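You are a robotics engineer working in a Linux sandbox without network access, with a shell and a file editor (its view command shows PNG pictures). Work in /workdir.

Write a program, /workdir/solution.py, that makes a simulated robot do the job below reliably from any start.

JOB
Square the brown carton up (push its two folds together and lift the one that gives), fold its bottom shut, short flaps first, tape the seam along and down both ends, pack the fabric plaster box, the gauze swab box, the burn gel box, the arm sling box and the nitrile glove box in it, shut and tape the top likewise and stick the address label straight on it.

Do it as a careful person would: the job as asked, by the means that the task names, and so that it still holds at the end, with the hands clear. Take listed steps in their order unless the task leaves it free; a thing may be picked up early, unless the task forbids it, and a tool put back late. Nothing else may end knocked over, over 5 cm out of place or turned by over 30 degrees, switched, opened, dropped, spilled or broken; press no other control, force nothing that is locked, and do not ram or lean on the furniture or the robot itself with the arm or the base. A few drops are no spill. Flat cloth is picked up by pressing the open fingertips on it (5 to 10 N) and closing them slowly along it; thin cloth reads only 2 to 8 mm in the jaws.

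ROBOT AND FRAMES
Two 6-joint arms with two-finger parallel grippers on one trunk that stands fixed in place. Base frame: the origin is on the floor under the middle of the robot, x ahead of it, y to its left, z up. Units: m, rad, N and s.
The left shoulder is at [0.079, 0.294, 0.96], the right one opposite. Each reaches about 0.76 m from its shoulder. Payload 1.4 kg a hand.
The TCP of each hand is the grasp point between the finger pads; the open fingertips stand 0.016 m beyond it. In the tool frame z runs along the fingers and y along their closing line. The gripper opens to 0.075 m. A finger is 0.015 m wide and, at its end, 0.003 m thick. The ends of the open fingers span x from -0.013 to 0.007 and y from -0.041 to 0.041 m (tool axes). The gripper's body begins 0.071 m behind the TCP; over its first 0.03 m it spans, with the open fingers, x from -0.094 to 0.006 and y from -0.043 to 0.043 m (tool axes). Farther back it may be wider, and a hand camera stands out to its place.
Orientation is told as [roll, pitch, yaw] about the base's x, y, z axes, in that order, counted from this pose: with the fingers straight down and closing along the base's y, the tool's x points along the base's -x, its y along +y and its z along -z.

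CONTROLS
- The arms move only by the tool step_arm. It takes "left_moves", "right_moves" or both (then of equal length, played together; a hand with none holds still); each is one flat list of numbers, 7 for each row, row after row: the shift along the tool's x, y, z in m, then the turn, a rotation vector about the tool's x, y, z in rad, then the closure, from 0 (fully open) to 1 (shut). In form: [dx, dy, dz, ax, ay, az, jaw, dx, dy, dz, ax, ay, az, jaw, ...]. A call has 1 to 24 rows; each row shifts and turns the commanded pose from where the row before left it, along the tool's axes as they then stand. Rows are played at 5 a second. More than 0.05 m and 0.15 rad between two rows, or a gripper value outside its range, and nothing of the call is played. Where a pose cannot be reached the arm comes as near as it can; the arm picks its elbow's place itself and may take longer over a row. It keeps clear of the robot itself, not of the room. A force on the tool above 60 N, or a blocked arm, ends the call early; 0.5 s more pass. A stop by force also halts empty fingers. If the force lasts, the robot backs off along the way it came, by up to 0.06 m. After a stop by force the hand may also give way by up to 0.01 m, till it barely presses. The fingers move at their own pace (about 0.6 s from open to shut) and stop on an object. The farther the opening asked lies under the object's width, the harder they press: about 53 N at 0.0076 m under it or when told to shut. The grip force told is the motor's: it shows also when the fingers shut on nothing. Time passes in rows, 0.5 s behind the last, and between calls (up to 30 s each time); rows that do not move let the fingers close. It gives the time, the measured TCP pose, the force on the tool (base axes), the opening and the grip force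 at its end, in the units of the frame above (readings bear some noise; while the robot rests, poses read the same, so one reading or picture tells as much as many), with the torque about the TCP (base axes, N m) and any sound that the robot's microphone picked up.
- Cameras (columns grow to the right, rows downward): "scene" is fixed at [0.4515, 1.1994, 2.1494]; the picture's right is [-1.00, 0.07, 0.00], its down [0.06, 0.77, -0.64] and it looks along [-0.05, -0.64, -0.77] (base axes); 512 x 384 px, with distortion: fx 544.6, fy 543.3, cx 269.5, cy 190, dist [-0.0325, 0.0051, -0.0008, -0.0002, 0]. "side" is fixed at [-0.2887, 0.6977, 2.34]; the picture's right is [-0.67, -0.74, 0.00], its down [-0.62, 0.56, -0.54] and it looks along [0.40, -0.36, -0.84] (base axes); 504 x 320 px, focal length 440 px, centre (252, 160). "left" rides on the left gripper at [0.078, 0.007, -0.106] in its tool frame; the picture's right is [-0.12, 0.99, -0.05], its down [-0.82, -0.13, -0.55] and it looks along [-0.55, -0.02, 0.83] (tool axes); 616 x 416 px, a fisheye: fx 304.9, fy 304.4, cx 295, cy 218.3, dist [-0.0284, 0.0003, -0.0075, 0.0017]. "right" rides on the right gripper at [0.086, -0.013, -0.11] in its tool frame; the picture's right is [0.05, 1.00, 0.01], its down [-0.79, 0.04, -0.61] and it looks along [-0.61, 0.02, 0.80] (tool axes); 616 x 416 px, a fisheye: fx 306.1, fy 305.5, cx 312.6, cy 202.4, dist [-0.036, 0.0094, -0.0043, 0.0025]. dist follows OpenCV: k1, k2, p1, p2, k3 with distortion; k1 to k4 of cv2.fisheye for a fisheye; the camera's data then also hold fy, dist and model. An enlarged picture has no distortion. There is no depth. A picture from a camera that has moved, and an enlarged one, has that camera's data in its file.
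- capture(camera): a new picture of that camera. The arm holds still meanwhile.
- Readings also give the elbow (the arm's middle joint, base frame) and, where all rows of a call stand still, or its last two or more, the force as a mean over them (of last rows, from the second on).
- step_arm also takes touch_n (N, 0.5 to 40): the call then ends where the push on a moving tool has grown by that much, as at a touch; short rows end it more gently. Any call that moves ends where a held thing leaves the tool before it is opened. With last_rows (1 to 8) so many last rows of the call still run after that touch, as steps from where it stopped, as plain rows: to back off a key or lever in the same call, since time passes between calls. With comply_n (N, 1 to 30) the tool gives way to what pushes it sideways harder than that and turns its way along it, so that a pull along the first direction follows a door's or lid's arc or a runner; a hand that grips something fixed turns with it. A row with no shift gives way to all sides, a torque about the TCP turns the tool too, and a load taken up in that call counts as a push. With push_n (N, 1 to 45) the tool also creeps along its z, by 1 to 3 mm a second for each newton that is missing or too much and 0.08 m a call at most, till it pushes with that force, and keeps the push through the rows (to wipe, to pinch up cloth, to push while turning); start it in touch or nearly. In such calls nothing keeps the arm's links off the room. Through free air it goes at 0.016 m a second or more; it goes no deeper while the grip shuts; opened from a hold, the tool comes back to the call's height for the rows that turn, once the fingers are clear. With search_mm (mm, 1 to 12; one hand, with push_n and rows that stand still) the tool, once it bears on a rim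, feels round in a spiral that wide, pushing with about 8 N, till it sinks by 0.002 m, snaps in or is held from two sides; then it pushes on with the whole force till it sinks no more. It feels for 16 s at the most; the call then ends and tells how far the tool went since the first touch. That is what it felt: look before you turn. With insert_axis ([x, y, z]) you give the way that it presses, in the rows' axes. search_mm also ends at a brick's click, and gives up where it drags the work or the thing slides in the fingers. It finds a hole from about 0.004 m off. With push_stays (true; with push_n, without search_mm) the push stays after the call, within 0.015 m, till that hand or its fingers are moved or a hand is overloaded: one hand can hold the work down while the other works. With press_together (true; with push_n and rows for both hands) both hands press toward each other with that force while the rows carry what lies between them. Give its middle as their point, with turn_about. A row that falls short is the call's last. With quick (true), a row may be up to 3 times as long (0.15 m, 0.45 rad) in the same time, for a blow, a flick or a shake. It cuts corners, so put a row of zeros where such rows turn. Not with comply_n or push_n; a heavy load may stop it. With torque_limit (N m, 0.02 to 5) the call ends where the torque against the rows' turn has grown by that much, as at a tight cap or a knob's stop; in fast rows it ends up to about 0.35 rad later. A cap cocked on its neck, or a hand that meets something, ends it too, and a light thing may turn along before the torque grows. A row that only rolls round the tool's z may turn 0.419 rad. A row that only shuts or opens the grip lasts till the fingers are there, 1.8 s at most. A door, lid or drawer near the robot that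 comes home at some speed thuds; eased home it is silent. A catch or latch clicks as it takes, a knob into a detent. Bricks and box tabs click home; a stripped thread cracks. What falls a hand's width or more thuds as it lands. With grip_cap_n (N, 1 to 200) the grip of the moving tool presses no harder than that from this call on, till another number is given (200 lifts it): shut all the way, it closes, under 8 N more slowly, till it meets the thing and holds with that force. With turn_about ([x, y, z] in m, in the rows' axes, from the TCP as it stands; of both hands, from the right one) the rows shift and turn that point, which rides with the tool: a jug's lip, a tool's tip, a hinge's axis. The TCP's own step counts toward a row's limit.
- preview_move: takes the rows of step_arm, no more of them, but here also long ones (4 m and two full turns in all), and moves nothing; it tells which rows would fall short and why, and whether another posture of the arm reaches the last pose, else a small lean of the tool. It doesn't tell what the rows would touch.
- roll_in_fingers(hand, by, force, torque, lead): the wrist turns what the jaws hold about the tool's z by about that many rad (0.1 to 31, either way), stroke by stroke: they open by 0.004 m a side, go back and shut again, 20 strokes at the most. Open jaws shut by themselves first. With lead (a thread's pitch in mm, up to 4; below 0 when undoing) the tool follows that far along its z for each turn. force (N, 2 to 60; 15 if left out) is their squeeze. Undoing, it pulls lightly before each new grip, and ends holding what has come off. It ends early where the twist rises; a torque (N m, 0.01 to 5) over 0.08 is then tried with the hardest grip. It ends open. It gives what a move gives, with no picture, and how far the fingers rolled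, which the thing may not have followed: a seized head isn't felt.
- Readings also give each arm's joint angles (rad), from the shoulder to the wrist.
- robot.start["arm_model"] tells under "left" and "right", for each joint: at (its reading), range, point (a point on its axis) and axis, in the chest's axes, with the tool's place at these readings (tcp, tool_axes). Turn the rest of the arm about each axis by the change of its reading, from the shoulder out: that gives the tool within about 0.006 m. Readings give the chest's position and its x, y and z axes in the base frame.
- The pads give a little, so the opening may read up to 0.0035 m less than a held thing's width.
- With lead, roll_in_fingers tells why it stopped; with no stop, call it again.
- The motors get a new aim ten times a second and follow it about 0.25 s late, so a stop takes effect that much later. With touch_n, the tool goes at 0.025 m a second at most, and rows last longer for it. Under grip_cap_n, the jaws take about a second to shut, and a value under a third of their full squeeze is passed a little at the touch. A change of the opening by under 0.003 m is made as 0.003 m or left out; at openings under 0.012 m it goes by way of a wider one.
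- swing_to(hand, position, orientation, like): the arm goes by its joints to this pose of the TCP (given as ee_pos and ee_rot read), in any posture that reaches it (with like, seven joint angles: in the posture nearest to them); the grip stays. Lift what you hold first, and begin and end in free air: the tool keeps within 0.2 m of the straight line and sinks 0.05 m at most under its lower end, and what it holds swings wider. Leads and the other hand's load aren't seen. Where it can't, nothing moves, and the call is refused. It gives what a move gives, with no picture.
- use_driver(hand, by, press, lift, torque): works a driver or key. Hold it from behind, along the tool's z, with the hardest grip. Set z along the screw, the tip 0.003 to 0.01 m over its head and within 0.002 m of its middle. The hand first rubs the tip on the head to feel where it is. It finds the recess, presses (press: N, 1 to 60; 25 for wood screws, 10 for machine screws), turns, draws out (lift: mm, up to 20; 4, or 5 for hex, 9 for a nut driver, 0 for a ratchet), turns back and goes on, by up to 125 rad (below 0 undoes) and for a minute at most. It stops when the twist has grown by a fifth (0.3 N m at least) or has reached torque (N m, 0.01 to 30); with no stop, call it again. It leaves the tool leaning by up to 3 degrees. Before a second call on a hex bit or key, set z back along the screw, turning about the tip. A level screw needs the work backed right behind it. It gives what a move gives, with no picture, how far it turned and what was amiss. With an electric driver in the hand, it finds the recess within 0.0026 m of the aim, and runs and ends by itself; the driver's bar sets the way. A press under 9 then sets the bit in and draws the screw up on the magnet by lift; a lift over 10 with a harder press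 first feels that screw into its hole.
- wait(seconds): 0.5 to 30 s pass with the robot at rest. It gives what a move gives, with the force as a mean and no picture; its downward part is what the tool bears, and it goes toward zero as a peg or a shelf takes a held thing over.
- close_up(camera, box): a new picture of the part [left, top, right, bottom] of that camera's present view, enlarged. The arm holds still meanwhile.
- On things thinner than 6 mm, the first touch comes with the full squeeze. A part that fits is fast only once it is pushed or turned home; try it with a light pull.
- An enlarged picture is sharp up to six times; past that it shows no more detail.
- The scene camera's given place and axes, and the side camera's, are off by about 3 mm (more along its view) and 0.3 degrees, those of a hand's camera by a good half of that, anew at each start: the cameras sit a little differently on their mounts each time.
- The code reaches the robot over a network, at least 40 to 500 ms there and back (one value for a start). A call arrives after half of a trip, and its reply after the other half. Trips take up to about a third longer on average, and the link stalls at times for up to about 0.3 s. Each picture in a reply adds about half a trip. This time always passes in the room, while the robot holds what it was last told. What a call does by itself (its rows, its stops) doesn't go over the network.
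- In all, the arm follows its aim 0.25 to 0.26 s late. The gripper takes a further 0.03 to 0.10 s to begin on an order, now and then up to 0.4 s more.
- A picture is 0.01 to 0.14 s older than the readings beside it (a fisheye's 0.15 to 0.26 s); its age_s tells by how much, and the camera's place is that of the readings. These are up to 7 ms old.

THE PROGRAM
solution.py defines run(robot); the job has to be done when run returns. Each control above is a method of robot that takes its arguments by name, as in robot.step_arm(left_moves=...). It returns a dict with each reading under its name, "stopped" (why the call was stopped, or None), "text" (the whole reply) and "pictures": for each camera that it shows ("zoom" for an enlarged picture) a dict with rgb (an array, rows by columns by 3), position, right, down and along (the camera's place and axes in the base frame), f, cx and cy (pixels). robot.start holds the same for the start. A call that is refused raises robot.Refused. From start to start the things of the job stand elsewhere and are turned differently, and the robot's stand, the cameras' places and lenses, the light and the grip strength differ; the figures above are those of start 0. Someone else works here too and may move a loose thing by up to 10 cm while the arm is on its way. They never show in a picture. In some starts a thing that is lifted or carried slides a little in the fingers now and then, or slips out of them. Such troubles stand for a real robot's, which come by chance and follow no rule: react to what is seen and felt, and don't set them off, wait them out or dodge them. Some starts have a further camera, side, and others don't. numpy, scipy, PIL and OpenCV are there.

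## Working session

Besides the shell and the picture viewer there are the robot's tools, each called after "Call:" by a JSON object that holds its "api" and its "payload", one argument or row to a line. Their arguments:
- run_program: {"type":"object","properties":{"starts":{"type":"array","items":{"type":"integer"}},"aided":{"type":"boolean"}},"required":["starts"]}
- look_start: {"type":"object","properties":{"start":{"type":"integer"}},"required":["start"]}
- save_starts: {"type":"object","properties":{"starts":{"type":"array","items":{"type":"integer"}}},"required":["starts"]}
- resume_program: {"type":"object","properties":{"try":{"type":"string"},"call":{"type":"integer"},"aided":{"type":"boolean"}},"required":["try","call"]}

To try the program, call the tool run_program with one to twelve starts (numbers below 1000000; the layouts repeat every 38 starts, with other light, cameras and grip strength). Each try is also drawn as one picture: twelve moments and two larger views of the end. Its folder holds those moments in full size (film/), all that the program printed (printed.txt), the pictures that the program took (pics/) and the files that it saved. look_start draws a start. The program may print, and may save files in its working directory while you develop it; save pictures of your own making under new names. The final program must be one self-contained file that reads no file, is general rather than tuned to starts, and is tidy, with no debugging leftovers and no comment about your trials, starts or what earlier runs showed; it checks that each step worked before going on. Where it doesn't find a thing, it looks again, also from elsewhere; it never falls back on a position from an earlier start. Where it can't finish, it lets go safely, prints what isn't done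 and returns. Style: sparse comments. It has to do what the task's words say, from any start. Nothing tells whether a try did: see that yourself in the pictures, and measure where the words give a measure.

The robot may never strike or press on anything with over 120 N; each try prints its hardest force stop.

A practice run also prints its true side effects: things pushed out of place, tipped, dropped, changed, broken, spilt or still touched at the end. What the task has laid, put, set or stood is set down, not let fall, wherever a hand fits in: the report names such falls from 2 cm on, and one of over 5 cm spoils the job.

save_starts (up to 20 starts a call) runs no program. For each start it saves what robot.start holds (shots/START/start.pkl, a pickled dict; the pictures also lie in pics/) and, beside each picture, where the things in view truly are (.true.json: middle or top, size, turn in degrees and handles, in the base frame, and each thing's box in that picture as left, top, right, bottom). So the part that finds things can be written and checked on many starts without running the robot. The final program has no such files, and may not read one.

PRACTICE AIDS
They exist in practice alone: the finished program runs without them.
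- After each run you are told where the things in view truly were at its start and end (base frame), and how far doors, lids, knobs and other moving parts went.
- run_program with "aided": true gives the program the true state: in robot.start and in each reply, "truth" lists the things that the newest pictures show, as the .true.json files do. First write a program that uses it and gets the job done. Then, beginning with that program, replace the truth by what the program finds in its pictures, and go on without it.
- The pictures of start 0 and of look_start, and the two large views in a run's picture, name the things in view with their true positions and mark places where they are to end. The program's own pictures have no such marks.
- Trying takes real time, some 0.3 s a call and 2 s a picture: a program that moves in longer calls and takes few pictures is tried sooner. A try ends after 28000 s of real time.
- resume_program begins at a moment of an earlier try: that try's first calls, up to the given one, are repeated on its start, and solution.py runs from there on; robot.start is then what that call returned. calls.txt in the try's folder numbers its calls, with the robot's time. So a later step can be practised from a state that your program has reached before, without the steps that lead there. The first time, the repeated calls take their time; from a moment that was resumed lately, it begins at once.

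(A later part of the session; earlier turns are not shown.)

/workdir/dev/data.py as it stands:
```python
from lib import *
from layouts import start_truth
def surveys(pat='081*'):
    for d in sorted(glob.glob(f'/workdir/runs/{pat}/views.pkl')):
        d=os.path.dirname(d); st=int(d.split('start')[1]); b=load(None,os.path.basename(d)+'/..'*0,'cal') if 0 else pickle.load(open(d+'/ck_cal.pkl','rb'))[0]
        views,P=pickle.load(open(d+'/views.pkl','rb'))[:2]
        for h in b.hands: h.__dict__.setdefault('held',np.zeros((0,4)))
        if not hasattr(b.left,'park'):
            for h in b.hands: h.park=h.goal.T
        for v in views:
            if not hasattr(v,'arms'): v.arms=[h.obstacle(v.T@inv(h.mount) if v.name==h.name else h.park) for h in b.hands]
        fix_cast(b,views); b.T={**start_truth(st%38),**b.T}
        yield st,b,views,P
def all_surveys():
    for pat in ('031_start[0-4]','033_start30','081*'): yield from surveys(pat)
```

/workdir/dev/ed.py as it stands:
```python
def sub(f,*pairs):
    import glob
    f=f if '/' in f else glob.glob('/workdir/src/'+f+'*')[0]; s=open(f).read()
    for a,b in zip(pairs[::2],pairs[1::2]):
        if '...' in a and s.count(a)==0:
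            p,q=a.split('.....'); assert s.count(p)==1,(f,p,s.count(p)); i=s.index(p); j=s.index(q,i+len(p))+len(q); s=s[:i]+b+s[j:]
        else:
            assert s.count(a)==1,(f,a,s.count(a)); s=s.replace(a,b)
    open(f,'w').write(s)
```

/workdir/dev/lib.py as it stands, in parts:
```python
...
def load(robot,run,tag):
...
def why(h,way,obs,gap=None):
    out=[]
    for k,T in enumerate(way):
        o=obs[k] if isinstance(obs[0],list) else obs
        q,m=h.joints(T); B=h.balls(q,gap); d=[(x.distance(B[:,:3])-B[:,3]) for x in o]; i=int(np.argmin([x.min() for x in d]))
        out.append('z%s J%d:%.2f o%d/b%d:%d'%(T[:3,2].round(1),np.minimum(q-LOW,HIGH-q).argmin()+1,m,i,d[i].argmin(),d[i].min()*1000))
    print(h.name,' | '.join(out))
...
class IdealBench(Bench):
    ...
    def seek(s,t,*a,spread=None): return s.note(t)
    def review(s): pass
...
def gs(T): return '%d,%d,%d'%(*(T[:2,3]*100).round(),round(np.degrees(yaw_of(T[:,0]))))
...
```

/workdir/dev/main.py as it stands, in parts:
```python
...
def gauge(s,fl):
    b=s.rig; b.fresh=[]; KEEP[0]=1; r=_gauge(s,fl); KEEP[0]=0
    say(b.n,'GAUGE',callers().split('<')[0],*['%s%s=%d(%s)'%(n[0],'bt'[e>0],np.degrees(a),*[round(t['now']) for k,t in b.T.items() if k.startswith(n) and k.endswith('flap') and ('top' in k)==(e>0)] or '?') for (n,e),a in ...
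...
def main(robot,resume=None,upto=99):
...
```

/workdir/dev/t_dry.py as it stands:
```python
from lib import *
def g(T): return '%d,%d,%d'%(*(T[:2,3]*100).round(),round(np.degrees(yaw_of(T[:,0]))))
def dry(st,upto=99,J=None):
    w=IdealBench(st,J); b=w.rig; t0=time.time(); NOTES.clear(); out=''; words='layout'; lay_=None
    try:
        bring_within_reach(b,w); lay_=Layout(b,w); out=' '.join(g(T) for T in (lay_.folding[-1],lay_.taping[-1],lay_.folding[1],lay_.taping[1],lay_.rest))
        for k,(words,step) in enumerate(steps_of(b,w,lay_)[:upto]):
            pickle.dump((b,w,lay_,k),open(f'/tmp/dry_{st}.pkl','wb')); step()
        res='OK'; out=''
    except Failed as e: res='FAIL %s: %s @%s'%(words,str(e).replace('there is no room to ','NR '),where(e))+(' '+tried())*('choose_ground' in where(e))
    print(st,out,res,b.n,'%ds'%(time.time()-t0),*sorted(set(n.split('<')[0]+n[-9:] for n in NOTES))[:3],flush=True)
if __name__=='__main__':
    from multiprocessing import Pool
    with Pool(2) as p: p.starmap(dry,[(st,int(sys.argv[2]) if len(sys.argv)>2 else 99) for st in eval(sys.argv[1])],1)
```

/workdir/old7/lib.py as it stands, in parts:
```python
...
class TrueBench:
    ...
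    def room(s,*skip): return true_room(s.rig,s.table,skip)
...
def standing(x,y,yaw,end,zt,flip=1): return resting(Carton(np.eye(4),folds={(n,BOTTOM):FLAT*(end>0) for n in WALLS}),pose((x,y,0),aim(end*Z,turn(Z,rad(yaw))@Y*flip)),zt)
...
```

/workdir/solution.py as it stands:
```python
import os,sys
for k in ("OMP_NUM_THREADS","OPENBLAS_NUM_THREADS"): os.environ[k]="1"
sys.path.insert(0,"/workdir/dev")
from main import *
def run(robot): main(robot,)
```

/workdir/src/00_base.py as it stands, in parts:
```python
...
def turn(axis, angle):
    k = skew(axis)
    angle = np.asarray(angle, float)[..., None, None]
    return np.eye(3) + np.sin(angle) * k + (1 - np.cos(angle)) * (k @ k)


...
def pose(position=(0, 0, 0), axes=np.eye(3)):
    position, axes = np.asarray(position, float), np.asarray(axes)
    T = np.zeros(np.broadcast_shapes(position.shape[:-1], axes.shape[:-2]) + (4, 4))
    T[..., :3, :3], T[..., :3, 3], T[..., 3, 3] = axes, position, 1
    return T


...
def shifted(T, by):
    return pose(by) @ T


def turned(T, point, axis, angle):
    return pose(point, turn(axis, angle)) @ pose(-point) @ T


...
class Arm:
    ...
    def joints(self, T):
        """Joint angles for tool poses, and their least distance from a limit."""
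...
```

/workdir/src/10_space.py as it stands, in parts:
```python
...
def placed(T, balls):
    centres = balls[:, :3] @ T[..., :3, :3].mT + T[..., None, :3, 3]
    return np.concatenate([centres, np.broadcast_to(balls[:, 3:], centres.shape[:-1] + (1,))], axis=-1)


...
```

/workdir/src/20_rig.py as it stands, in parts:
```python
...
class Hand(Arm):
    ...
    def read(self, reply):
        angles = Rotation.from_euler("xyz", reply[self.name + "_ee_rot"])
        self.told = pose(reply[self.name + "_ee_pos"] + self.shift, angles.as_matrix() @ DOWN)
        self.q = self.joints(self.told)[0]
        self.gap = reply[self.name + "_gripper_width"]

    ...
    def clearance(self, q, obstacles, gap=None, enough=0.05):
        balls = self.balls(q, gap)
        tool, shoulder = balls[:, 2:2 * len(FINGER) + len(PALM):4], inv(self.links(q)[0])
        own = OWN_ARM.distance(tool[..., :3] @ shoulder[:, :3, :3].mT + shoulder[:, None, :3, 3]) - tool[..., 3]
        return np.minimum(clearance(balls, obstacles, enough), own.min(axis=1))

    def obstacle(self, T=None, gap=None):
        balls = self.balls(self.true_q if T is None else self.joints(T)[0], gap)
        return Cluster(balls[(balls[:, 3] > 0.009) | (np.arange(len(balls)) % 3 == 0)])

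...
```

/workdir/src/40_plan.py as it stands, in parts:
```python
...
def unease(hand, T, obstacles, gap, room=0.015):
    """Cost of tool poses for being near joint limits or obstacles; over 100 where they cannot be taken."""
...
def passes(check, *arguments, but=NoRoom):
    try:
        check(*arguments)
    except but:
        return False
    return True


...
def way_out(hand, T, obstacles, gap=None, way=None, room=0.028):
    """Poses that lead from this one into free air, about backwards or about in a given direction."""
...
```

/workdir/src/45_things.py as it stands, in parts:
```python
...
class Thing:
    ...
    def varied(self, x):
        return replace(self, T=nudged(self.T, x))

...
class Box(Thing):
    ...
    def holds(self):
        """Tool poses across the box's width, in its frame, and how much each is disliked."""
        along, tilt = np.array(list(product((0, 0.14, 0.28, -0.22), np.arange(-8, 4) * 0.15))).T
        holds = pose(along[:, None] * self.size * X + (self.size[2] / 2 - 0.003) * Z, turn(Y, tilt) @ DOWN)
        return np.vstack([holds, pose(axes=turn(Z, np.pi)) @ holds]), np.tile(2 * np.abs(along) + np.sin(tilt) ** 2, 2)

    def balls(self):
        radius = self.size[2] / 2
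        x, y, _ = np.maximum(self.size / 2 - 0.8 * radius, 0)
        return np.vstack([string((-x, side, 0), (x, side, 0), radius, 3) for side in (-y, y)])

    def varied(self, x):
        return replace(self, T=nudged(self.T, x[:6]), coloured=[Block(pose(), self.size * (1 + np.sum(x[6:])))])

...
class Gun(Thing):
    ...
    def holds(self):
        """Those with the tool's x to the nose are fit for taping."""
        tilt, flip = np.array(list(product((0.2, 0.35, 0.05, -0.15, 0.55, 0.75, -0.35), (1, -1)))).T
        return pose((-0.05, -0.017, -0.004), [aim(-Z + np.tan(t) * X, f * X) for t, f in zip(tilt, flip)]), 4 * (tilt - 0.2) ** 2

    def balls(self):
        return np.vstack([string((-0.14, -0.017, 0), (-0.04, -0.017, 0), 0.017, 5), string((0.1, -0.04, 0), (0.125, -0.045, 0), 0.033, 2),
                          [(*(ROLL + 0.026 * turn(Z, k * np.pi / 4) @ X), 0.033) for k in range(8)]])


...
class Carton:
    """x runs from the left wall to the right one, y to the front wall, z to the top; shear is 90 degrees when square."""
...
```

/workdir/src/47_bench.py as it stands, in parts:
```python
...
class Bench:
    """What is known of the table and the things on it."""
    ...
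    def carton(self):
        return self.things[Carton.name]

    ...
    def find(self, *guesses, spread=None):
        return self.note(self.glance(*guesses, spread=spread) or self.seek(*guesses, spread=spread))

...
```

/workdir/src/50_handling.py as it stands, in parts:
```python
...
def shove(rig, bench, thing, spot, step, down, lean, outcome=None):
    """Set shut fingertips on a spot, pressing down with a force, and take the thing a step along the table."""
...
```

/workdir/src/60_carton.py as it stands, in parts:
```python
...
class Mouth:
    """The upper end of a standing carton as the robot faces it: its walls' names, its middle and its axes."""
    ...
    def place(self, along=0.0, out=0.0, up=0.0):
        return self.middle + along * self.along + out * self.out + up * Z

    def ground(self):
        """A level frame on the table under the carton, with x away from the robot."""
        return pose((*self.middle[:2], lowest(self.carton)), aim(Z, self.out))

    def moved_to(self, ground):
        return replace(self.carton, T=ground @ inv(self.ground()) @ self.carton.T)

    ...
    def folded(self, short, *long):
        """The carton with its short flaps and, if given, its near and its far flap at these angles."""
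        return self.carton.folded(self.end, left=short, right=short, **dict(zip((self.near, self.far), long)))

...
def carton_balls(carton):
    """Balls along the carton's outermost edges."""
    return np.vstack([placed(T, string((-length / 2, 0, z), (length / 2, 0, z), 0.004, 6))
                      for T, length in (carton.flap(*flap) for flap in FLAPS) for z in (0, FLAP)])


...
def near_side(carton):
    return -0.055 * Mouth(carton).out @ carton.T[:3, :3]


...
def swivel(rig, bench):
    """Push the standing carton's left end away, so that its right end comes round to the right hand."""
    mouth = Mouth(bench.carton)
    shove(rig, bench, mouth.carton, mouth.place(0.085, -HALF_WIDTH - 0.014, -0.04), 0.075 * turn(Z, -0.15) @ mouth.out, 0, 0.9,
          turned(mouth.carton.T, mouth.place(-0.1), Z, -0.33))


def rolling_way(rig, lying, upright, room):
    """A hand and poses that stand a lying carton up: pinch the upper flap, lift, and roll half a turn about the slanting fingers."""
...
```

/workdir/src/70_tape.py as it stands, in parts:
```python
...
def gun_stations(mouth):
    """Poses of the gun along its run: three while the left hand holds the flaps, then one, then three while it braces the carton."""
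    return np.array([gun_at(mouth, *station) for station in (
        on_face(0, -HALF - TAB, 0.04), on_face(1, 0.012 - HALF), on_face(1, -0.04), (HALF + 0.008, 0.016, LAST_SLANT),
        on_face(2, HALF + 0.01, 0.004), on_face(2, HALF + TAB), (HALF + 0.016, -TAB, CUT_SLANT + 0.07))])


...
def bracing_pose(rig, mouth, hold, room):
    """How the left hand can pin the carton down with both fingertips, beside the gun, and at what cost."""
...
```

```bash
cd /workdir && cat > dev/t2.py <<'EOF'
from lib import *
import lib
b,w,lay,k=pickle.load(open('/tmp/dry_16.pkl','rb'))
h,(before,*way)=rolling_way(b,w.carton,standing(w.carton,lay.folding[BOTTOM],BOTTOM),w.room(Carton))
P=way_out(h,before,w.room()+TRUNK,.06); obs=w.room()+TRUNK+[b.left.obstacle()]
print(h.joints(h.goal.T)[0],h.joints(P[-1])[0],P[-1][:3,0],len(P))
why(h,[shifted(P[-1],d) for d in (.03*Z,.06*Z,.1*Z,-.04*Y,-.1*Y)],obs,.06)
for st in (9,19,21):
    w=IdealBench(st); L=w.things['leaflet']; print(st,'leaflet',gs(L.T),'table',gs(w.top.T))
w=IdealBench(9); rig=w.rig; fixed=w.room(Carton,GUN,*BOXES)
m=Mouth(standing(Carton(pose()).folded(BOTTOM, **dict.fromkeys(WALLS, FLAT)), pose(), TOP)); m=Mouth(m.folded(FLAT,FLAT,FLAT)); S=gun_stations(m)
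for y in (-.12,-.16,-.2,-.24,-.28):
  for yaw in (15,25,35):
    out=[]
    for x in (.33,.35,.37,.39,.41):
        g=pose((x,y,w.table),turn(Z,rad(yaw))); c1=clearance(placed(g[None],carton_balls(m.carton)),fixed[1:])[0]; c2=clearance(placed(g@S[[0,5]],GUN.balls()),fixed[1:]+TRUNK)
        T=g@S@GUN.holds()[0][4]; q,mg=rig.right.joints(T); c3=rig.right.clearance(q,TRUNK,.02).min()
        try: bc='%.0f'%bracing_pose(rig,Mouth(m.moved_to(g)),GUN.holds()[0][4],fixed)[1]
        except Failed: bc='-'
        out.append('c%d g%d t%d m%.1f b%s'%(c1*1000,c2[0]*1000,c3*1000,mg.min(),bc))
    print(y,yaw,*out,sep=' | ')
EOF
dev/py t2.py
```

```text
[-0.897 -0.847  2.227  1.348 -0.156 -1.807] [ 1.412  0.863  1.341  0.431  1.284 -0.524] [-0.017 -1.    -0.   ] 6
right z[ 1.  -0.  -0.2] J5:0.25 o32/b107:17 | z[ 1.  -0.  -0.2] J5:0.25 o32/b107:18 | z[ 1.  -0.  -0.2] J5:0.25 o32/b107:20 | z[ 1.  -0.  -0.2] J5:0.26 o29/b88:19 | z[ 1.  -0.  -0.2] J5:0.27 o29/b88:19
9 leaflet 53,-6,-6 table 45,-12,-6
19 leaflet 54,-16,-13 table 44,-21,-13
21 leaflet 55,-11,-12 table 48,-17,-11
-0.12 | 15 | c50 g50 t-10 m0.2 b- | c50 g50 t9 m0.2 b- | c35 g50 t15 m0.3 b- | c15 g50 t15 m0.4 b- | c-4 g45 t15 m0.4 b-
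-0.12 | 25 | c50 g50 t-35 m0.3 b9 | c44 g50 t-15 m0.4 b10 | c24 g50 t2 m0.4 b11 | c4 g37 t14 m0.4 b19 | c0 g20 t14 m0.4 b20
-0.12 | 35 | c50 g50 t-42 m0.3 b1 | c37 g50 t-35 m0.3 b2 | c17 g33 t-15 m0.3 b3 | c-2 g16 t0 m0.3 b3 | c-6 g0 t13 m0.3 b4
-0.16 | 15 | c50 g50 t-10 m0.2 b23 | c50 g50 t9 m0.3 b26 | c30 g50 t15 m0.4 b- | c10 g50 t15 m0.4 b- | c-3 g50 t14 m0.4 b-
-0.16 | 25 | c50 g50 t-35 m0.3 b5 | c39 g50 t-15 m0.3 b5 | c20 g50 t2 m0.3 b7 | c0 g49 t14 m0.3 b20 | c-3 g35 t13 m0.3 b25
-0.16 | 35 | c50 g50 t-42 m0.2 b1 | c32 g50 t-35 m0.2 b1 | c12 g38 t-15 m0.2 b2 | c-4 g22 t0 m0.2 b3 | c-8 g7 t13 m0.2 b4
-0.2 | 15 | c50 g50 t-10 m0.3 b28 | c49 g50 t9 m0.3 b- | c30 g50 t15 m0.3 b- | c13 g50 t14 m0.4 b- | c2 g50 t14 m0.4 b-
-0.2 | 25 | c50 g50 t-35 m0.3 b4 | c35 g50 t-15 m0.2 b4 | c15 g50 t2 m0.2 b6 | c-3 g50 t14 m0.2 b21 | c-2 g50 t13 m0.2 b-
-0.2 | 35 | c48 g50 t-42 m0.2 b1 | c28 g50 t-35 m0.1 b2 | c8 g50 t-15 m0.1 b3 | c-2 g49 t0 m0.1 b4 | c-8 g40 t13 m0.1 b4
-0.24 | 15 | c50 g50 t-10 m0.3 b- | c50 g50 t9 m0.3 b- | c40 g50 t15 m0.3 b- | c21 g50 t14 m0.3 b- | c7 g50 t14 m0.3 b-
-0.24 | 25 | c50 g50 t-35 m0.2 b4 | c47 g50 t-15 m0.2 b5 | c33 g50 t2 m0.2 b10 | c13 g50 t13 m0.2 b- | c-4 g50 t13 m0.2 b-
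-0.24 | 35 | c47 g50 t-42 m0.1 b2 | c28 g50 t-35 m0.1 b3 | c12 g50 t-15 m0.1 b4 | c10 g50 t0 m0.0 b4 | c-3 g50 t13 m0.0 b5
-0.28 | 15 | c50 g50 t-10 m0.2 b- | c50 g50 t9 m0.2 b- | c50 g50 t14 m0.2 b- | c31 g50 t14 m0.2 b- | c13 g50 t13 m0.2 b-
-0.28 | 25 | c50 g50 t-35 m0.1 b5 | c50 g50 t-15 m0.1 b- | c47 g50 t2 m0.1 b- | c31 g50 t13 m0.1 b- | c11 g50 t13 m0.1 b-
-0.28 | 35 | c50 g50 t-42 m-0.0 b4 | c50 g50 t-35 m-0.0 b5 | c34 g50 t-15 m-0.0 b5 | c18 g50 t0 m-0.0 b5 | c11 g50 t13 m-0.0 b-
```

```bash
cd /workdir && cat > dev/t1.py <<'EOF'
from ed import sub
sub('85', "stations @ GUN.holds()[0][0]", "stations @ GUN.holds()[0][FOR_TAPING]", "then[1, 0] = 0", "then[1, [0, FOR_TAPING]] = 1, 0")
sub('45', "GUN = Gun(", "FOR_TAPING = 4\nGUN = Gun(")
sub('60', "100 * (clear < 0.012)", "100 * (clear < 0.009)")
sub('40', "((150, 0.3), (500, 0.55))", "((150, 0.3), (500, 0.55), (1200, 0.8))")
EOF
dev/py t1.py; (dev/py t_dry.py '[16,9,0,35,18,21,26,30,19,12,2,8]' > /tmp/dry.txt &) ; sleep 5; for i in $(seq 56); do pgrep -f t_dry.py >/dev/null || break; sleep 10; done; cut -c1-220 /tmp/dry.txt
```

```text
16  OK 558 89s
9  OK 555 100s
0  OK 556 74s
35  OK 643 92s
18  OK 602 98s
21  OK 586 115s limit r take:50 J4 -0.03
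30  OK 545 95s
26 46,7,35 49,3,65 52,-3,25 56,-5,55 47,-27,-60 FAIL put the tape gun back: NR move the carton @choose_ground:75<slide:209<return_gun:143 clasp_way:95 x60 [46,27,55 43,29,65 43,32,50] 628 149s
19  OK 564 104s
12  OK 601 103s
2  FAIL layout: NR tape the carton @place_taping:53<place_taping:53<place_taping:53<__init__:20 2 17s
```

```bash
cd /workdir && cat > dev/t1.py <<'EOF'
from ed import sub
sub('85', '''            T = grounds[:, None] @ stations @ GUN.holds()[0][FOR_TAPING]
''', '''            T = grounds[:, None] @ stations @ GUN.holds()[0][FOR_TAPING, None, None]
            taping = (unease(right, T, [], None).max(axis=2) + unease(right, T[:, :, 5], TRUNK, 0.02, 0.03)).min(axis=0)
''', '''            return (unease(right, T, [], None).max(axis=1).....> 0.45))
''', '''            return taping + 2 * holding + 3 * on_gun + 8 * np.maximum(yaw_lacks, 0) + 100 * (yaw_lacks > 0.45)
''', "then[1, [0, FOR_TAPING]] = 1, 0", "then[1, FOR_TAPING] = 1, 0", '''            start = Mouth(bench.find(bench.carton)).ground()
''', '''            bench.find(bench.carton)
            start = swivel(rig, bench).ground()
''')
sub('45', "FOR_TAPING = 4", "FOR_TAPING = [0, 2]")
sub('60', '''def swivel(.....-0.33))


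''', '', '''def tip_over(''', '''def swivel(rig, bench):
    """Push the standing carton's left end away till the right hand can get at its right end. Returns its mouth."""
    for _ in range(3):
        mouth = Mouth(bench.carton)
        if not passes(clasp_way, rig.right, [mouth.carton.varied(vec(0, 0, 0, 0.1))], near_side(mouth.carton), []):
            shove(rig, bench, mouth.carton, mouth.place(0.085, -HALF_WIDTH - 0.014, -0.04), 0.075 * turn(Z, -0.15) @ mouth.out, 0, 0.9,
                  turned(mouth.carton.T, mouth.place(-0.1), Z, -0.33))
    return Mouth(bench.carton)


def tip_over(''', '''stood on the goal."""
    mouth, room = Mouth(bench.carton),''', '''stood on the goal."""
    mouth, room = swivel(rig, bench),''', '''between both hands."""
    mouth, room = Mouth(bench.carton),''', '''between both hands."""
    mouth, room = swivel(rig, bench),''', '''        elif axis[2] > 0 and passes(.....            tip_over(rig, bench, ground)
''', '''        elif axis[2] < 0:
            tip_over(rig, bench, ground)
        elif passes(check_flaps, rig, Mouth(bench.carton), bench.room(Carton)):
            return
''', "    for _ in range(8):\n        axis", "    for _ in range(6):\n        axis")
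EOF
dev/py t1.py; python3 - <<'EOF'
from itertools import product
print(list(product((0.2, 0.35, 0.05, -0.15, 0.55, 0.75, -0.35), (1, -1)))[:6])
EOF
```

```text
[(0.2, 1), (0.2, -1), (0.35, 1), (0.35, -1), (0.05, 1), (0.05, -1)]
```

```bash
cd /workdir && sed -i 's/FOR_TAPING = \[0, 2\]/FOR_TAPING = [0, 4]/' src/45_things.py && dev/py t_dry.py '[2,26,4,11]' | cut -c1-200; dev/sol ''
```

```text
2  OK 586 88s
26  OK 649 148s
4  OK 590 82s
11  OK 600 87s
```

Call:
{"api": "run_program", "payload": {
  "starts": [47,56,73,42,49,44],
  "aided": true
}}

```text
start 47: the program crashed; ended at 0 s after 0 calls; force stops 0; side effects: none; picture: runs/097_start47/film.png
truly, at the start (base frame, m): brown carton middle [0.347, 0.031, 0.752], turned -85.0 degrees; fabric plaster box middle [0.479, 0.33, 0.762], turned 124.0 degrees; brown carton inside top [0.303, 0.027, 0.828], turned -85.0 degrees; gauze swab box middle [0.313, 0.26, 0.768], turned 78.0 degrees; burn gel box middle [0.404, -0.518, 0.764], turned 91.0 degrees; arm sling box middle [0.313, 0.385, 0.764], turned 152.0 degrees; nitrile glove box middle [0.246, -0.513, 0.765], turned 6.0 degrees; address label middle [0.593, 0.217, 0.824], turned -95.0 degrees; brown carton left wall middle [0.344, 0.066, 0.758], turned to 2.0 degrees (shut 90.0, open 0.0); brown carton left bottom flap middle [0.259, 0.058, 0.758], turned to 0.0 degrees (shut 90.0, open 0.0); brown carton front bottom flap middle [0.259, 0.023, 0.752], turned to 0.0 degrees (shut 90.0, open 0.0); brown carton left top flap middle [0.428, 0.074, 0.758], turned to 0.0 degrees (shut 90.0, open 0.0); red tape gun middle [0.384, -0.306, 0.778], turned -31.0 degrees; brown carton front top flap middle [0.435, 0.039, 0.752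], turned to 0.0 degrees (shut 90.0, open 0.0); brown carton back wall middle [0.361, -0.118, 0.76], turned to 178.0 degrees (shut 90.0, open 0.0); brown carton back bottom flap middle [0.273, -0.126, 0.76], turned to 0.1 degrees (shut 90.0, open 0.0)
truly, at the end (base frame, m): brown carton middle [0.347, 0.031, 0.752], turned -85.0 degrees; fabric plaster box middle [0.479, 0.33, 0.762], turned 124.0 degrees; brown carton inside top [0.303, 0.027, 0.828], turned -85.0 degrees; gauze swab box middle [0.313, 0.26, 0.768], turned 78.0 degrees; burn gel box middle [0.404, -0.518, 0.764], turned 91.0 degrees; arm sling box middle [0.313, 0.385, 0.764], turned 152.0 degrees; nitrile glove box middle [0.246, -0.513, 0.765], turned 6.0 degrees; address label middle [0.593, 0.217, 0.824], turned -95.0 degrees; brown carton left wall middle [0.344, 0.066, 0.758], turned to 2.0 degrees (shut 90.0, open 0.0); brown carton left bottom flap middle [0.259, 0.058, 0.758], turned to 0.0 degrees (shut 90.0, open 0.0); brown carton front bottom flap middle [0.259, 0.023, 0.752], turned to 0.0 degrees (shut 90.0, open 0.0); brown carton left top flap middle [0.428, 0.074, 0.758], turned to 0.0 degrees (shut 90.0, open 0.0); red tape gun middle [0.384, -0.306, 0.778], turned -31.0 degrees; brown carton front top flap middle [0.435, 0.039, 0.752], turned to 0.0 degrees (shut 90.0, open 0.0); brown carton back wall middle [0.361, -0.118, 0.76], turned to 178.0 degrees (shut 90.0, open 0.0); brown carton back bottom flap middle [0.273, -0.126, 0.76], turned to 0.1 degrees (shut 90.0, open 0.0)
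truly, parts that move: brown carton left wall turns from 90 (shut) to 0 (open) degrees: 2 at the start, 2 to 2 on the way, 2 at the end; brown carton left bottom flap turns from 90 (shut) to 0 (open) degrees: 0 at the start, 0 to 0 on the way, 0 at the end; brown carton front bottom flap turns from 90 (shut) to 0 (open) degrees: 0 at the start, 0 to 0 on the way, 0 at the end; brown carton left top flap turns from 90 (shut) to 0 (open) degrees: 0 at the start, 0 to 0 on the way, 0 at the end; brown carton front top flap turns from 90 (shut) to 0 (open) degrees: 0 at the start, 0 to 0 on the way, 0 at the end; brown carton back wall turns from 90 (shut) to 0 (open) degrees: 178 at the start, 178 to 178 on the way, 178 at the end; brown carton back bottom flap turns from 90 (shut) to 0 (open) degrees: 0.1 at the start, 0.1 to 0.1 on the way, 0.1 at the end
Traceback (most recent call last):
  File "solution.py", line 4, in <module>
    from main import *
  File "/workdir/dev/main.py", line 27
    say(b.n,'GAUGE',callers().split('<')[0],*['%s%s=%d(%s)'%(n[0],'bt'[e>0],np.degrees(a),*[round(t['now']) for k,t in b.T.items() if k.startswith(n) and k.endswith('flap') and ('top' in k)==(e>0)] or '?') for (n,e),a in zip(fl,r)]); return r
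                                                                                                                                                                                                      ^^
SyntaxError: Invalid star expression

start 56: the program crashed; ended at 0 s after 0 calls; force stops 0; side effects: none; picture: runs/097_start56/film.png
truly, at the start (base frame, m): brown carton middle [0.392, 0.218, 0.747], turned -71.0 degrees; fabric plaster box middle [0.274, 0.37, 0.757], turned -168.0 degrees; brown carton inside top [0.35, 0.203, 0.823], turned -71.0 degrees; gauze swab box middle [0.685, -0.18, 0.763], turned 3.0 degrees; burn gel box middle [0.318, 0.488, 0.759], turned 90.0 degrees; arm sling box middle [0.524, -0.27, 0.759], turned -15.0 degrees; nitrile glove box middle [0.25, 0.49, 0.76], turned -78.0 degrees; address label middle [0.501, 0.555, 0.82], turned -49.0 degrees; brown carton back bottom flap middle [0.357, 0.047, 0.756], turned to 0.0 degrees (shut 90.0, open 0.0); brown carton back wall middle [0.441, 0.077, 0.756], turned to 178.0 degrees (shut 90.0, open 0.0); brown carton front bottom flap middle [0.308, 0.189, 0.747], turned to 0.0 degrees (shut 90.0, open 0.0); brown carton left bottom flap middle [0.3, 0.223, 0.753], turned to 0.0 degrees (shut 90.0, open 0.0); brown carton left wall middle [0.38, 0.251, 0.753], turned to 2.0 degrees (shut 90.0, open 0.0); brown carton left top flap middle [0.461, 0.279, 0.753], turned to 0.0 degrees (shut 90.0, open 0.0); brown carton back top flap middle [0.525, 0.106, 0.756], turned to 0.0 degrees (shut 90.0, open 0.0); brown carton front top flap middle [0.476, 0.247, 0.747], turned to 0.0 degrees (shut 90.0, open 0.0)
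truly, at the end (base frame, m): brown carton middle [0.392, 0.218, 0.747], turned -71.0 degrees; fabric plaster box middle [0.274, 0.37, 0.757], turned -168.0 degrees; brown carton inside top [0.35, 0.203, 0.823], turned -71.0 degrees; gauze swab box middle [0.685, -0.18, 0.763], turned 3.0 degrees; burn gel box middle [0.318, 0.488, 0.759], turned 90.0 degrees; arm sling box middle [0.524, -0.27, 0.759], turned -15.0 degrees; nitrile glove box middle [0.25, 0.49, 0.76], turned -78.0 degrees; address label middle [0.501, 0.555, 0.82], turned -49.0 degrees; brown carton back bottom flap middle [0.357, 0.047, 0.756], turned to 0.0 degrees (shut 90.0, open 0.0); brown carton back wall middle [0.441, 0.077, 0.756], turned to 178.0 degrees (shut 90.0, open 0.0); brown carton front bottom flap middle [0.308, 0.189, 0.747], turned to 0.0 degrees (shut 90.0, open 0.0); brown carton left bottom flap middle [0.3, 0.223, 0.753], turned to 0.0 degrees (shut 90.0, open 0.0); brown carton left wall middle [0.38, 0.251, 0.753], turned to 2.0 degrees (shut 90.0, open 0.0); brown carton left top flap middle [0.461, 0.279, 0.753], turned to 0.0 degrees (shut 90.0, open 0.0); brown carton back top flap middle [0.525, 0.106, 0.756], turned to 0.0 degrees (shut 90.0, open 0.0); brown carton front top flap middle [0.476, 0.247, 0.747], turned to 0.0 degrees (shut 90.0, open 0.0)
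truly, parts that move: brown carton back bottom flap turns from 90 (shut) to 0 (open) degrees: 0 at the start, 0 to 0 on the way, 0 at the end; brown carton back wall turns from 90 (shut) to 0 (open) degrees: 178 at the start, 178 to 178 on the way, 178 at the end; brown carton front bottom flap turns from 90 (shut) to 0 (open) degrees: 0 at the start, 0 to 0 on the way, 0 at the end; brown carton left bottom flap turns from 90 (shut) to 0 (open) degrees: 0 at the start, 0 to 0 on the way, 0 at the end; brown carton left wall turns from 90 (shut) to 0 (open) degrees: 2 at the start, 2 to 2 on the way, 2 at the end; brown carton left top flap turns from 90 (shut) to 0 (open) degrees: 0 at the start, 0 to 0 on the way, 0 at the end; brown carton back top flap turns from 90 (shut) to 0 (open) degrees: 0 at the start, 0 to 0 on the way, 0 at the end; brown carton front top flap turns from 90 (shut) to 0 (open) degrees: 0 at the start, 0 to 0 on the way, 0 at the end
Traceback (most recent call last):
  File "solution.py", line 4, in <module>
    from main import *
  File "/workdir/dev/main.py", line 27
    say(b.n,'GAUGE',callers().split('<')[0],*['%s%s=%d(%s)'%(n[0],'bt'[e>0],np.degrees(a),*[round(t['now']) for k,t in b.T.items() if k.startswith(n) and k.endswith('flap') and ('top' in k)==(e>0)] or '?') for (n,e),a in zip(fl,r)]); return r
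                                                                                                                                                                                                      ^^
SyntaxError: Invalid star expression

start 73: the program crashed; ended at 0 s after 0 calls; force stops 0; side effects: none; picture: runs/097_start73/film.png
truly, at the start (base frame, m): brown carton middle [0.508, 0.161, 0.75], turned -75.0 degrees; fabric plaster box middle [0.508, -0.338, 0.761], turned -114.0 degrees; brown carton inside top [0.465, 0.149, 0.827], turned -75.0 degrees; gauze swab box middle [0.424, 0.501, 0.766], turned 15.0 degrees; burn gel box middle [0.625, -0.316, 0.763], turned -109.0 degrees; arm sling box middle [0.577, 0.506, 0.763], turned 18.0 degrees; nitrile glove box middle [0.45, 0.351, 0.764], turned 92.0 degrees; address label middle [0.667, 0.426, 0.823], turned -89.0 degrees; brown carton left bottom flap middle [0.417, 0.172, 0.756], turned to 0.0 degrees (shut 90.0, open 0.0); brown carton left wall middle [0.499, 0.194, 0.756], turned to 2.0 degrees (shut 90.0, open 0.0); brown carton front bottom flap middle [0.422, 0.138, 0.75], turned to 0.0 degrees (shut 90.0, open 0.0); brown carton left top flap middle [0.581, 0.216, 0.756], turned to 0.0 degrees (shut 90.0, open 0.0); brown carton front top flap middle [0.594, 0.184, 0.75], turned to 0.0 degrees (shut 90.0, open 0.0); label feeder middle [0.702, 0.427, 0.786], turned -89.0 degrees; brown carton back bottom flap middle [0.461, -0.007, 0.759], turned to 0.0 degrees (shut 90.0, open 0.0); brown carton back wall middle [0.547, 0.016, 0.759], turned to 178.0 degrees (shut 90.0, open 0.0)
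truly, at the end (base frame, m): brown carton middle [0.508, 0.161, 0.75], turned -75.0 degrees; fabric plaster box middle [0.508, -0.338, 0.761], turned -114.0 degrees; brown carton inside top [0.465, 0.149, 0.827], turned -75.0 degrees; gauze swab box middle [0.424, 0.501, 0.766], turned 15.0 degrees; burn gel box middle [0.625, -0.316, 0.763], turned -109.0 degrees; arm sling box middle [0.577, 0.506, 0.763], turned 18.0 degrees; nitrile glove box middle [0.45, 0.351, 0.764], turned 92.0 degrees; address label middle [0.667, 0.426, 0.823], turned -89.0 degrees; brown carton left bottom flap middle [0.417, 0.172, 0.756], turned to 0.0 degrees (shut 90.0, open 0.0); brown carton left wall middle [0.499, 0.194, 0.756], turned to 2.0 degrees (shut 90.0, open 0.0); brown carton front bottom flap middle [0.422, 0.138, 0.75], turned to 0.0 degrees (shut 90.0, open 0.0); brown carton left top flap middle [0.581, 0.216, 0.756], turned to 0.0 degrees (shut 90.0, open 0.0); brown carton front top flap middle [0.594, 0.184, 0.75], turned to 0.0 degrees (shut 90.0, open 0.0); label feeder middle [0.702, 0.427, 0.786], turned -89.0 degrees; brown carton back bottom flap middle [0.461, -0.007, 0.759], turned to 0.0 degrees (shut 90.0, open 0.0); brown carton back wall middle [0.547, 0.016, 0.759], turned to 178.0 degrees (shut 90.0, open 0.0)
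truly, parts that move: brown carton left bottom flap turns from 90 (shut) to 0 (open) degrees: 0 at the start, 0 to 0 on the way, 0 at the end; brown carton left wall turns from 90 (shut) to 0 (open) degrees: 2 at the start, 2 to 2 on the way, 2 at the end; brown carton front bottom flap turns from 90 (shut) to 0 (open) degrees: 0 at the start, 0 to 0 on the way, 0 at the end; brown carton left top flap turns from 90 (shut) to 0 (open) degrees: 0 at the start, 0 to 0 on the way, 0 at the end; brown carton front top flap turns from 90 (shut) to 0 (open) degrees: 0 at the start, 0 to 0 on the way, 0 at the end; brown carton back bottom flap turns from 90 (shut) to 0 (open) degrees: 0 at the start, 0 to 0 on the way, 0 at the end; brown carton back wall turns from 90 (shut) to 0 (open) degrees: 178 at the start, 178 to 178 on the way, 178 at the end
Traceback (most recent call last):
  File "solution.py", line 4, in <module>
    from main import *
  File "/workdir/dev/main.py", line 27
    say(b.n,'GAUGE',callers().split('<')[0],*['%s%s=%d(%s)'%(n[0],'bt'[e>0],np.degrees(a),*[round(t['now']) for k,t in b.T.items() if k.startswith(n) and k.endswith('flap') and ('top' in k)==(e>0)] or '?') for (n,e),a in zip(fl,r)]); return r
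                                                                                                                                                                                                      ^^
SyntaxError: Invalid star expression

start 42: the program crashed; ended at 0 s after 0 calls; force stops 0; side effects: none; picture: runs/097_start42/film.png
truly, at the start (base frame, m): brown carton middle [0.399, 0.068, 0.748], turned -91.0 degrees; fabric plaster box middle [0.258, 0.229, 0.759], turned 97.0 degrees; brown carton inside top [0.354, 0.069, 0.825], turned -91.0 degrees; gauze swab box middle [0.282, -0.409, 0.765], turned 115.0 degrees; burn gel box middle [0.331, 0.382, 0.761], turned -41.0 degrees; arm sling box middle [0.424, 0.222, 0.761], turned -150.0 degrees; nitrile glove box middle [0.502, -0.455, 0.762], turned 55.0 degrees; address label middle [0.531, 0.31, 0.821], turned -91.0 degrees; brown carton left bottom flap middle [0.315, 0.105, 0.754], turned to 0.0 degrees (shut 90.0, open 0.0); brown carton front bottom flap middle [0.31, 0.07, 0.748], turned to 0.0 degrees (shut 90.0, open 0.0); brown carton left wall middle [0.4, 0.103, 0.754], turned to 2.0 degrees (shut 90.0, open 0.0); red tape gun middle [0.412, -0.28, 0.775], turned 10.0 degrees; brown carton left top flap middle [0.484, 0.101, 0.754], turned to 0.0 degrees (shut 90.0, open 0.0); brown carton front top flap middle [0.487, 0.066, 0.748], turned to 0.0 degrees (shut 90.0, open 0.0); brown carton back bottom flap middle [0.306, -0.079, 0.757], turned to 0.0 degrees (shut 90.0, open 0.0); brown carton back wall middle [0.395, -0.082, 0.757], turned to 178.0 degrees (shut 90.0, open 0.0)
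truly, at the end (base frame, m): brown carton middle [0.399, 0.068, 0.748], turned -91.0 degrees; fabric plaster box middle [0.258, 0.229, 0.759], turned 97.0 degrees; brown carton inside top [0.354, 0.069, 0.825], turned -91.0 degrees; gauze swab box middle [0.282, -0.409, 0.765], turned 115.0 degrees; burn gel box middle [0.331, 0.382, 0.761], turned -41.0 degrees; arm sling box middle [0.424, 0.222, 0.761], turned -150.0 degrees; nitrile glove box middle [0.502, -0.455, 0.762], turned 55.0 degrees; address label middle [0.531, 0.31, 0.821], turned -91.0 degrees; brown carton left bottom flap middle [0.315, 0.105, 0.754], turned to 0.0 degrees (shut 90.0, open 0.0); brown carton front bottom flap middle [0.31, 0.07, 0.748], turned to 0.0 degrees (shut 90.0, open 0.0); brown carton left wall middle [0.4, 0.103, 0.754], turned to 2.0 degrees (shut 90.0, open 0.0); red tape gun middle [0.412, -0.28, 0.775], turned 10.0 degrees; brown carton left top flap middle [0.484, 0.101, 0.754], turned to 0.0 degrees (shut 90.0, open 0.0); brown carton front top flap middle [0.487, 0.066, 0.748], turned to 0.0 degrees (shut 90.0, open 0.0); brown carton back bottom flap middle [0.306, -0.079, 0.757], turned to 0.0 degrees (shut 90.0, open 0.0); brown carton back wall middle [0.395, -0.082, 0.757], turned to 178.0 degrees (shut 90.0, open 0.0)
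truly, parts that move: brown carton left bottom flap turns from 90 (shut) to 0 (open) degrees: 0 at the start, 0 to 0 on the way, 0 at the end; brown carton front bottom flap turns from 90 (shut) to 0 (open) degrees: 0 at the start, 0 to 0 on the way, 0 at the end; brown carton left wall turns from 90 (shut) to 0 (open) degrees: 2 at the start, 2 to 2 on the way, 2 at the end; brown carton left top flap turns from 90 (shut) to 0 (open) degrees: 0 at the start, 0 to 0 on the way, 0 at the end; brown carton front top flap turns from 90 (shut) to 0 (open) degrees: 0 at the start, 0 to 0 on the way, 0 at the end; brown carton back bottom flap turns from 90 (shut) to 0 (open) degrees: 0 at the start, 0 to 0 on the way, 0 at the end; brown carton back wall turns from 90 (shut) to 0 (open) degrees: 178 at the start, 178 to 178 on the way, 178 at the end
Traceback (most recent call last):
  File "solution.py", line 4, in <module>
    from main import *
  File "/workdir/dev/main.py", line 27
    say(b.n,'GAUGE',callers().split('<')[0],*['%s%s=%d(%s)'%(n[0],'bt'[e>0],np.degrees(a),*[round(t['now']) for k,t in b.T.items() if k.startswith(n) and k.endswith('flap') and ('top' in k)==(e>0)] or '?') for (n,e),a in zip(fl,r)]); return r
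                                                                                                                                                                                                      ^^
SyntaxError: Invalid star expression

start 49: the program crashed; ended at 0 s after 0 calls; force stops 0; side effects: none; picture: runs/097_start49/film.png
truly, at the start (base frame, m): brown carton middle [0.425, -0.102, 0.746], turned -105.0 degrees; fabric plaster box middle [0.604, 0.221, 0.756], turned -32.0 degrees; brown carton inside top [0.382, -0.091, 0.822], turned -105.0 degrees; gauze swab box middle [0.414, 0.193, 0.762], turned -168.0 degrees; burn gel box middle [0.218, -0.567, 0.758], turned -18.0 degrees; arm sling box middle [0.435, 0.068, 0.758], turned 143.0 degrees; nitrile glove box middle [0.405, -0.646, 0.759], turned -57.0 degrees; address label middle [0.609, 0.102, 0.819], turned -105.0 degrees; red tape gun middle [0.369, -0.446, 0.773], turned -5.0 degrees; brown carton right wall middle [0.377, -0.281, 0.748], turned to 2.0 degrees (shut 90.0, open 0.0); brown carton right bottom flap middle [0.295, -0.259, 0.748], turned to -0.0 degrees (shut 90.0, open 0.0); brown carton back wall middle [0.386, -0.247, 0.755], turned to 178.0 degrees (shut 90.0, open 0.0); brown carton back bottom flap middle [0.3, -0.224, 0.755], turned to 0.0 degrees (shut 90.0, open 0.0); brown carton back top flap middle [0.472, -0.27, 0.755], turned to 0.0 degrees (shut 90.0, open 0.0)
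truly, at the end (base frame, m): brown carton middle [0.425, -0.102, 0.746], turned -105.0 degrees; fabric plaster box middle [0.604, 0.221, 0.756], turned -32.0 degrees; brown carton inside top [0.382, -0.091, 0.822], turned -105.0 degrees; gauze swab box middle [0.414, 0.193, 0.762], turned -168.0 degrees; burn gel box middle [0.218, -0.567, 0.758], turned -18.0 degrees; arm sling box middle [0.435, 0.068, 0.758], turned 143.0 degrees; nitrile glove box middle [0.405, -0.646, 0.759], turned -57.0 degrees; address label middle [0.609, 0.102, 0.819], turned -105.0 degrees; red tape gun middle [0.369, -0.446, 0.773], turned -5.0 degrees; brown carton right wall middle [0.377, -0.281, 0.748], turned to 2.0 degrees (shut 90.0, open 0.0); brown carton right bottom flap middle [0.295, -0.259, 0.748], turned to -0.0 degrees (shut 90.0, open 0.0); brown carton back wall middle [0.386, -0.247, 0.755], turned to 178.0 degrees (shut 90.0, open 0.0); brown carton back bottom flap middle [0.3, -0.224, 0.755], turned to 0.0 degrees (shut 90.0, open 0.0); brown carton back top flap middle [0.472, -0.27, 0.755], turned to 0.0 degrees (shut 90.0, open 0.0)
truly, parts that move: brown carton right wall turns from 90 (shut) to 0 (open) degrees: 2 at the start, 2 to 2 on the way, 2 at the end; brown carton right bottom flap turns from 90 (shut) to 0 (open) degrees: -0 at the start, -0 to -0 on the way, -0 at the end; brown carton back wall turns from 90 (shut) to 0 (open) degrees: 178 at the start, 178 to 178 on the way, 178 at the end; brown carton back bottom flap turns from 90 (shut) to 0 (open) degrees: 0 at the start, 0 to 0 on the way, 0 at the end; brown carton back top flap turns from 90 (shut) to 0 (open) degrees: 0 at the start, 0 to 0 on the way, 0 at the end
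Traceback (most recent call last):
  File "solution.py", line 4, in <module>
    from main import *
  File "/workdir/dev/main.py", line 27
    say(b.n,'GAUGE',callers().split('<')[0],*['%s%s=%d(%s)'%(n[0],'bt'[e>0],np.degrees(a),*[round(t['now']) for k,t in b.T.items() if k.startswith(n) and k.endswith('flap') and ('top' in k)==(e>0)] or '?') for (n,e),a in zip(fl,r)]); return r
                                                                                                                                                                                                      ^^
SyntaxError: Invalid star expression

start 44: the program crashed; ended at 0 s after 0 calls; force stops 0; side effects: none; picture: runs/097_start44/film.png
truly, at the start (base frame, m): brown carton middle [0.426, 0.04, 0.748], turned -86.0 degrees; fabric plaster box middle [0.422, 0.256, 0.758], turned -172.0 degrees; brown carton inside top [0.381, 0.037, 0.824], turned -86.0 degrees; gauze swab box middle [0.345, -0.452, 0.763], turned 34.0 degrees; burn gel box middle [0.402, 0.38, 0.76], turned 1.0 degrees; arm sling box middle [0.315, 0.28, 0.76], turned 151.0 degrees; nitrile glove box middle [0.589, -0.439, 0.761], turned 120.0 degrees; address label middle [0.537, 0.292, 0.821], turned -86.0 degrees; red tape gun middle [0.476, -0.301, 0.775], turned 8.0 degrees; brown carton right bottom flap middle [0.353, -0.15, 0.75], turned to -0.0 degrees (shut 90.0, open 0.0); brown carton back bottom flap middle [0.346, -0.115, 0.757], turned to 0.0 degrees (shut 90.0, open 0.0); label feeder middle [0.572, 0.294, 0.783], turned -86.0 degrees; brown carton right wall middle [0.437, -0.145, 0.75], turned to 2.0 degrees (shut 90.0, open 0.0); brown carton back wall middle [0.435, -0.11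, 0.757], turned to 178.0 degrees (shut 90.0, open 0.0)
truly, at the end (base frame, m): brown carton middle [0.426, 0.04, 0.748], turned -86.0 degrees; fabric plaster box middle [0.422, 0.256, 0.758], turned -172.0 degrees; brown carton inside top [0.381, 0.037, 0.824], turned -86.0 degrees; gauze swab box middle [0.345, -0.452, 0.763], turned 34.0 degrees; burn gel box middle [0.402, 0.38, 0.76], turned 1.0 degrees; arm sling box middle [0.315, 0.28, 0.76], turned 151.0 degrees; nitrile glove box middle [0.589, -0.439, 0.761], turned 120.0 degrees; address label middle [0.537, 0.292, 0.821], turned -86.0 degrees; red tape gun middle [0.476, -0.301, 0.775], turned 8.0 degrees; brown carton right bottom flap middle [0.353, -0.15, 0.75], turned to -0.0 degrees (shut 90.0, open 0.0); brown carton back bottom flap middle [0.346, -0.115, 0.757], turned to 0.0 degrees (shut 90.0, open 0.0); label feeder middle [0.572, 0.294, 0.783], turned -86.0 degrees; brown carton right wall middle [0.437, -0.145, 0.75], turned to 2.0 degrees (shut 90.0, open 0.0); brown carton back wall middle [0.435, -0.11, 0.757], turned to 178.0 degrees (shut 90.0, open 0.0)
truly, parts that move: brown carton right bottom flap turns from 90 (shut) to 0 (open) degrees: -0 at the start, -0 to -0 on the way, -0 at the end; brown carton back bottom flap turns from 90 (shut) to 0 (open) degrees: 0 at the start, 0 to 0 on the way, 0 at the end; brown carton right wall turns from 90 (shut) to 0 (open) degrees: 2 at the start, 2 to 2 on the way, 2 at the end; brown carton back wall turns from 90 (shut) to 0 (open) degrees: 178 at the start, 178 to 178 on the way, 178 at the end
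Traceback (most recent call last):
  File "solution.py", line 4, in <module>
    from main import *
  File "/workdir/dev/main.py", line 27
    say(b.n,'GAUGE',callers().split('<')[0],*['%s%s=%d(%s)'%(n[0],'bt'[e>0],np.degrees(a),*[round(t['now']) for k,t in b.T.items() if k.startswith(n) and k.endswith('flap') and ('top' in k)==(e>0)] or '?') for (n,e),a in zip(fl,r)]); return r
                                                                                                                                                                                                      ^^
SyntaxError: Invalid star expression
```

```bash
cd /workdir && python3 - <<'EOF'
s=open('dev/main.py').read()
s=s.replace("*[round(t['now']) for k,t in b.T.items() if k.startswith(n) and k.endswith('flap') and ('top' in k)==(e>0)] or '?')","''.join('%d%s'%(t['now'],'?'*(t['name'] not in b.fresh)) for k,t in b.T.items() if k.startswith(n) and k.endswith('flap') and ('top' in k)==(e>0)))")
open('dev/main.py','w').write(s)
EOF
echo 'cd /tmp && python3 /workdir/solution.py && echo import ok' >> dev/sol; dev/sol ''; cat > dev/t2.py <<'EOF'
import os; os.chdir('/tmp')
from main import *
from data import surveys
st,b,views,P=next(surveys('096_start40')); w=Bench(b,views,P); b.robot=None
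sc=[v for v in views if v.name=='scene']; b.look=lambda name,points=None: sc[0] if name=='scene' else [v for v in views if v.name==name][0]
print(w.gauge([('back',TOP)])); w.review(); print(w.seek(replace(w.carton,shear=1.0,T=shifted(w.carton.T,(0,.1,.05)))).shear); print(open('log.txt').read()[-500:])
EOF
dev/py t2.py
```

```text
import ok
[0.0]
0.03823635349004897
66 GAUGE  bt=0(0?)
66 SEE carton review:198 scsi 56/98 d -3,3,0/0 sh=2 bb=-5 fb=8 rb=6 bt=-4 ft=5 lt=-4
66 MISS carton seek:164 scsi 25/3 d 0,0,0/1 sh=58 bb=-5 fb=8 rb=5 bt=-4 ft=6
68 SEE carton seek:164 scsi 56/98 d 0,0,0/0 sh=2 bb=-5 fb=8 rb=6 bt=-4 ft=6 lt=-4
```

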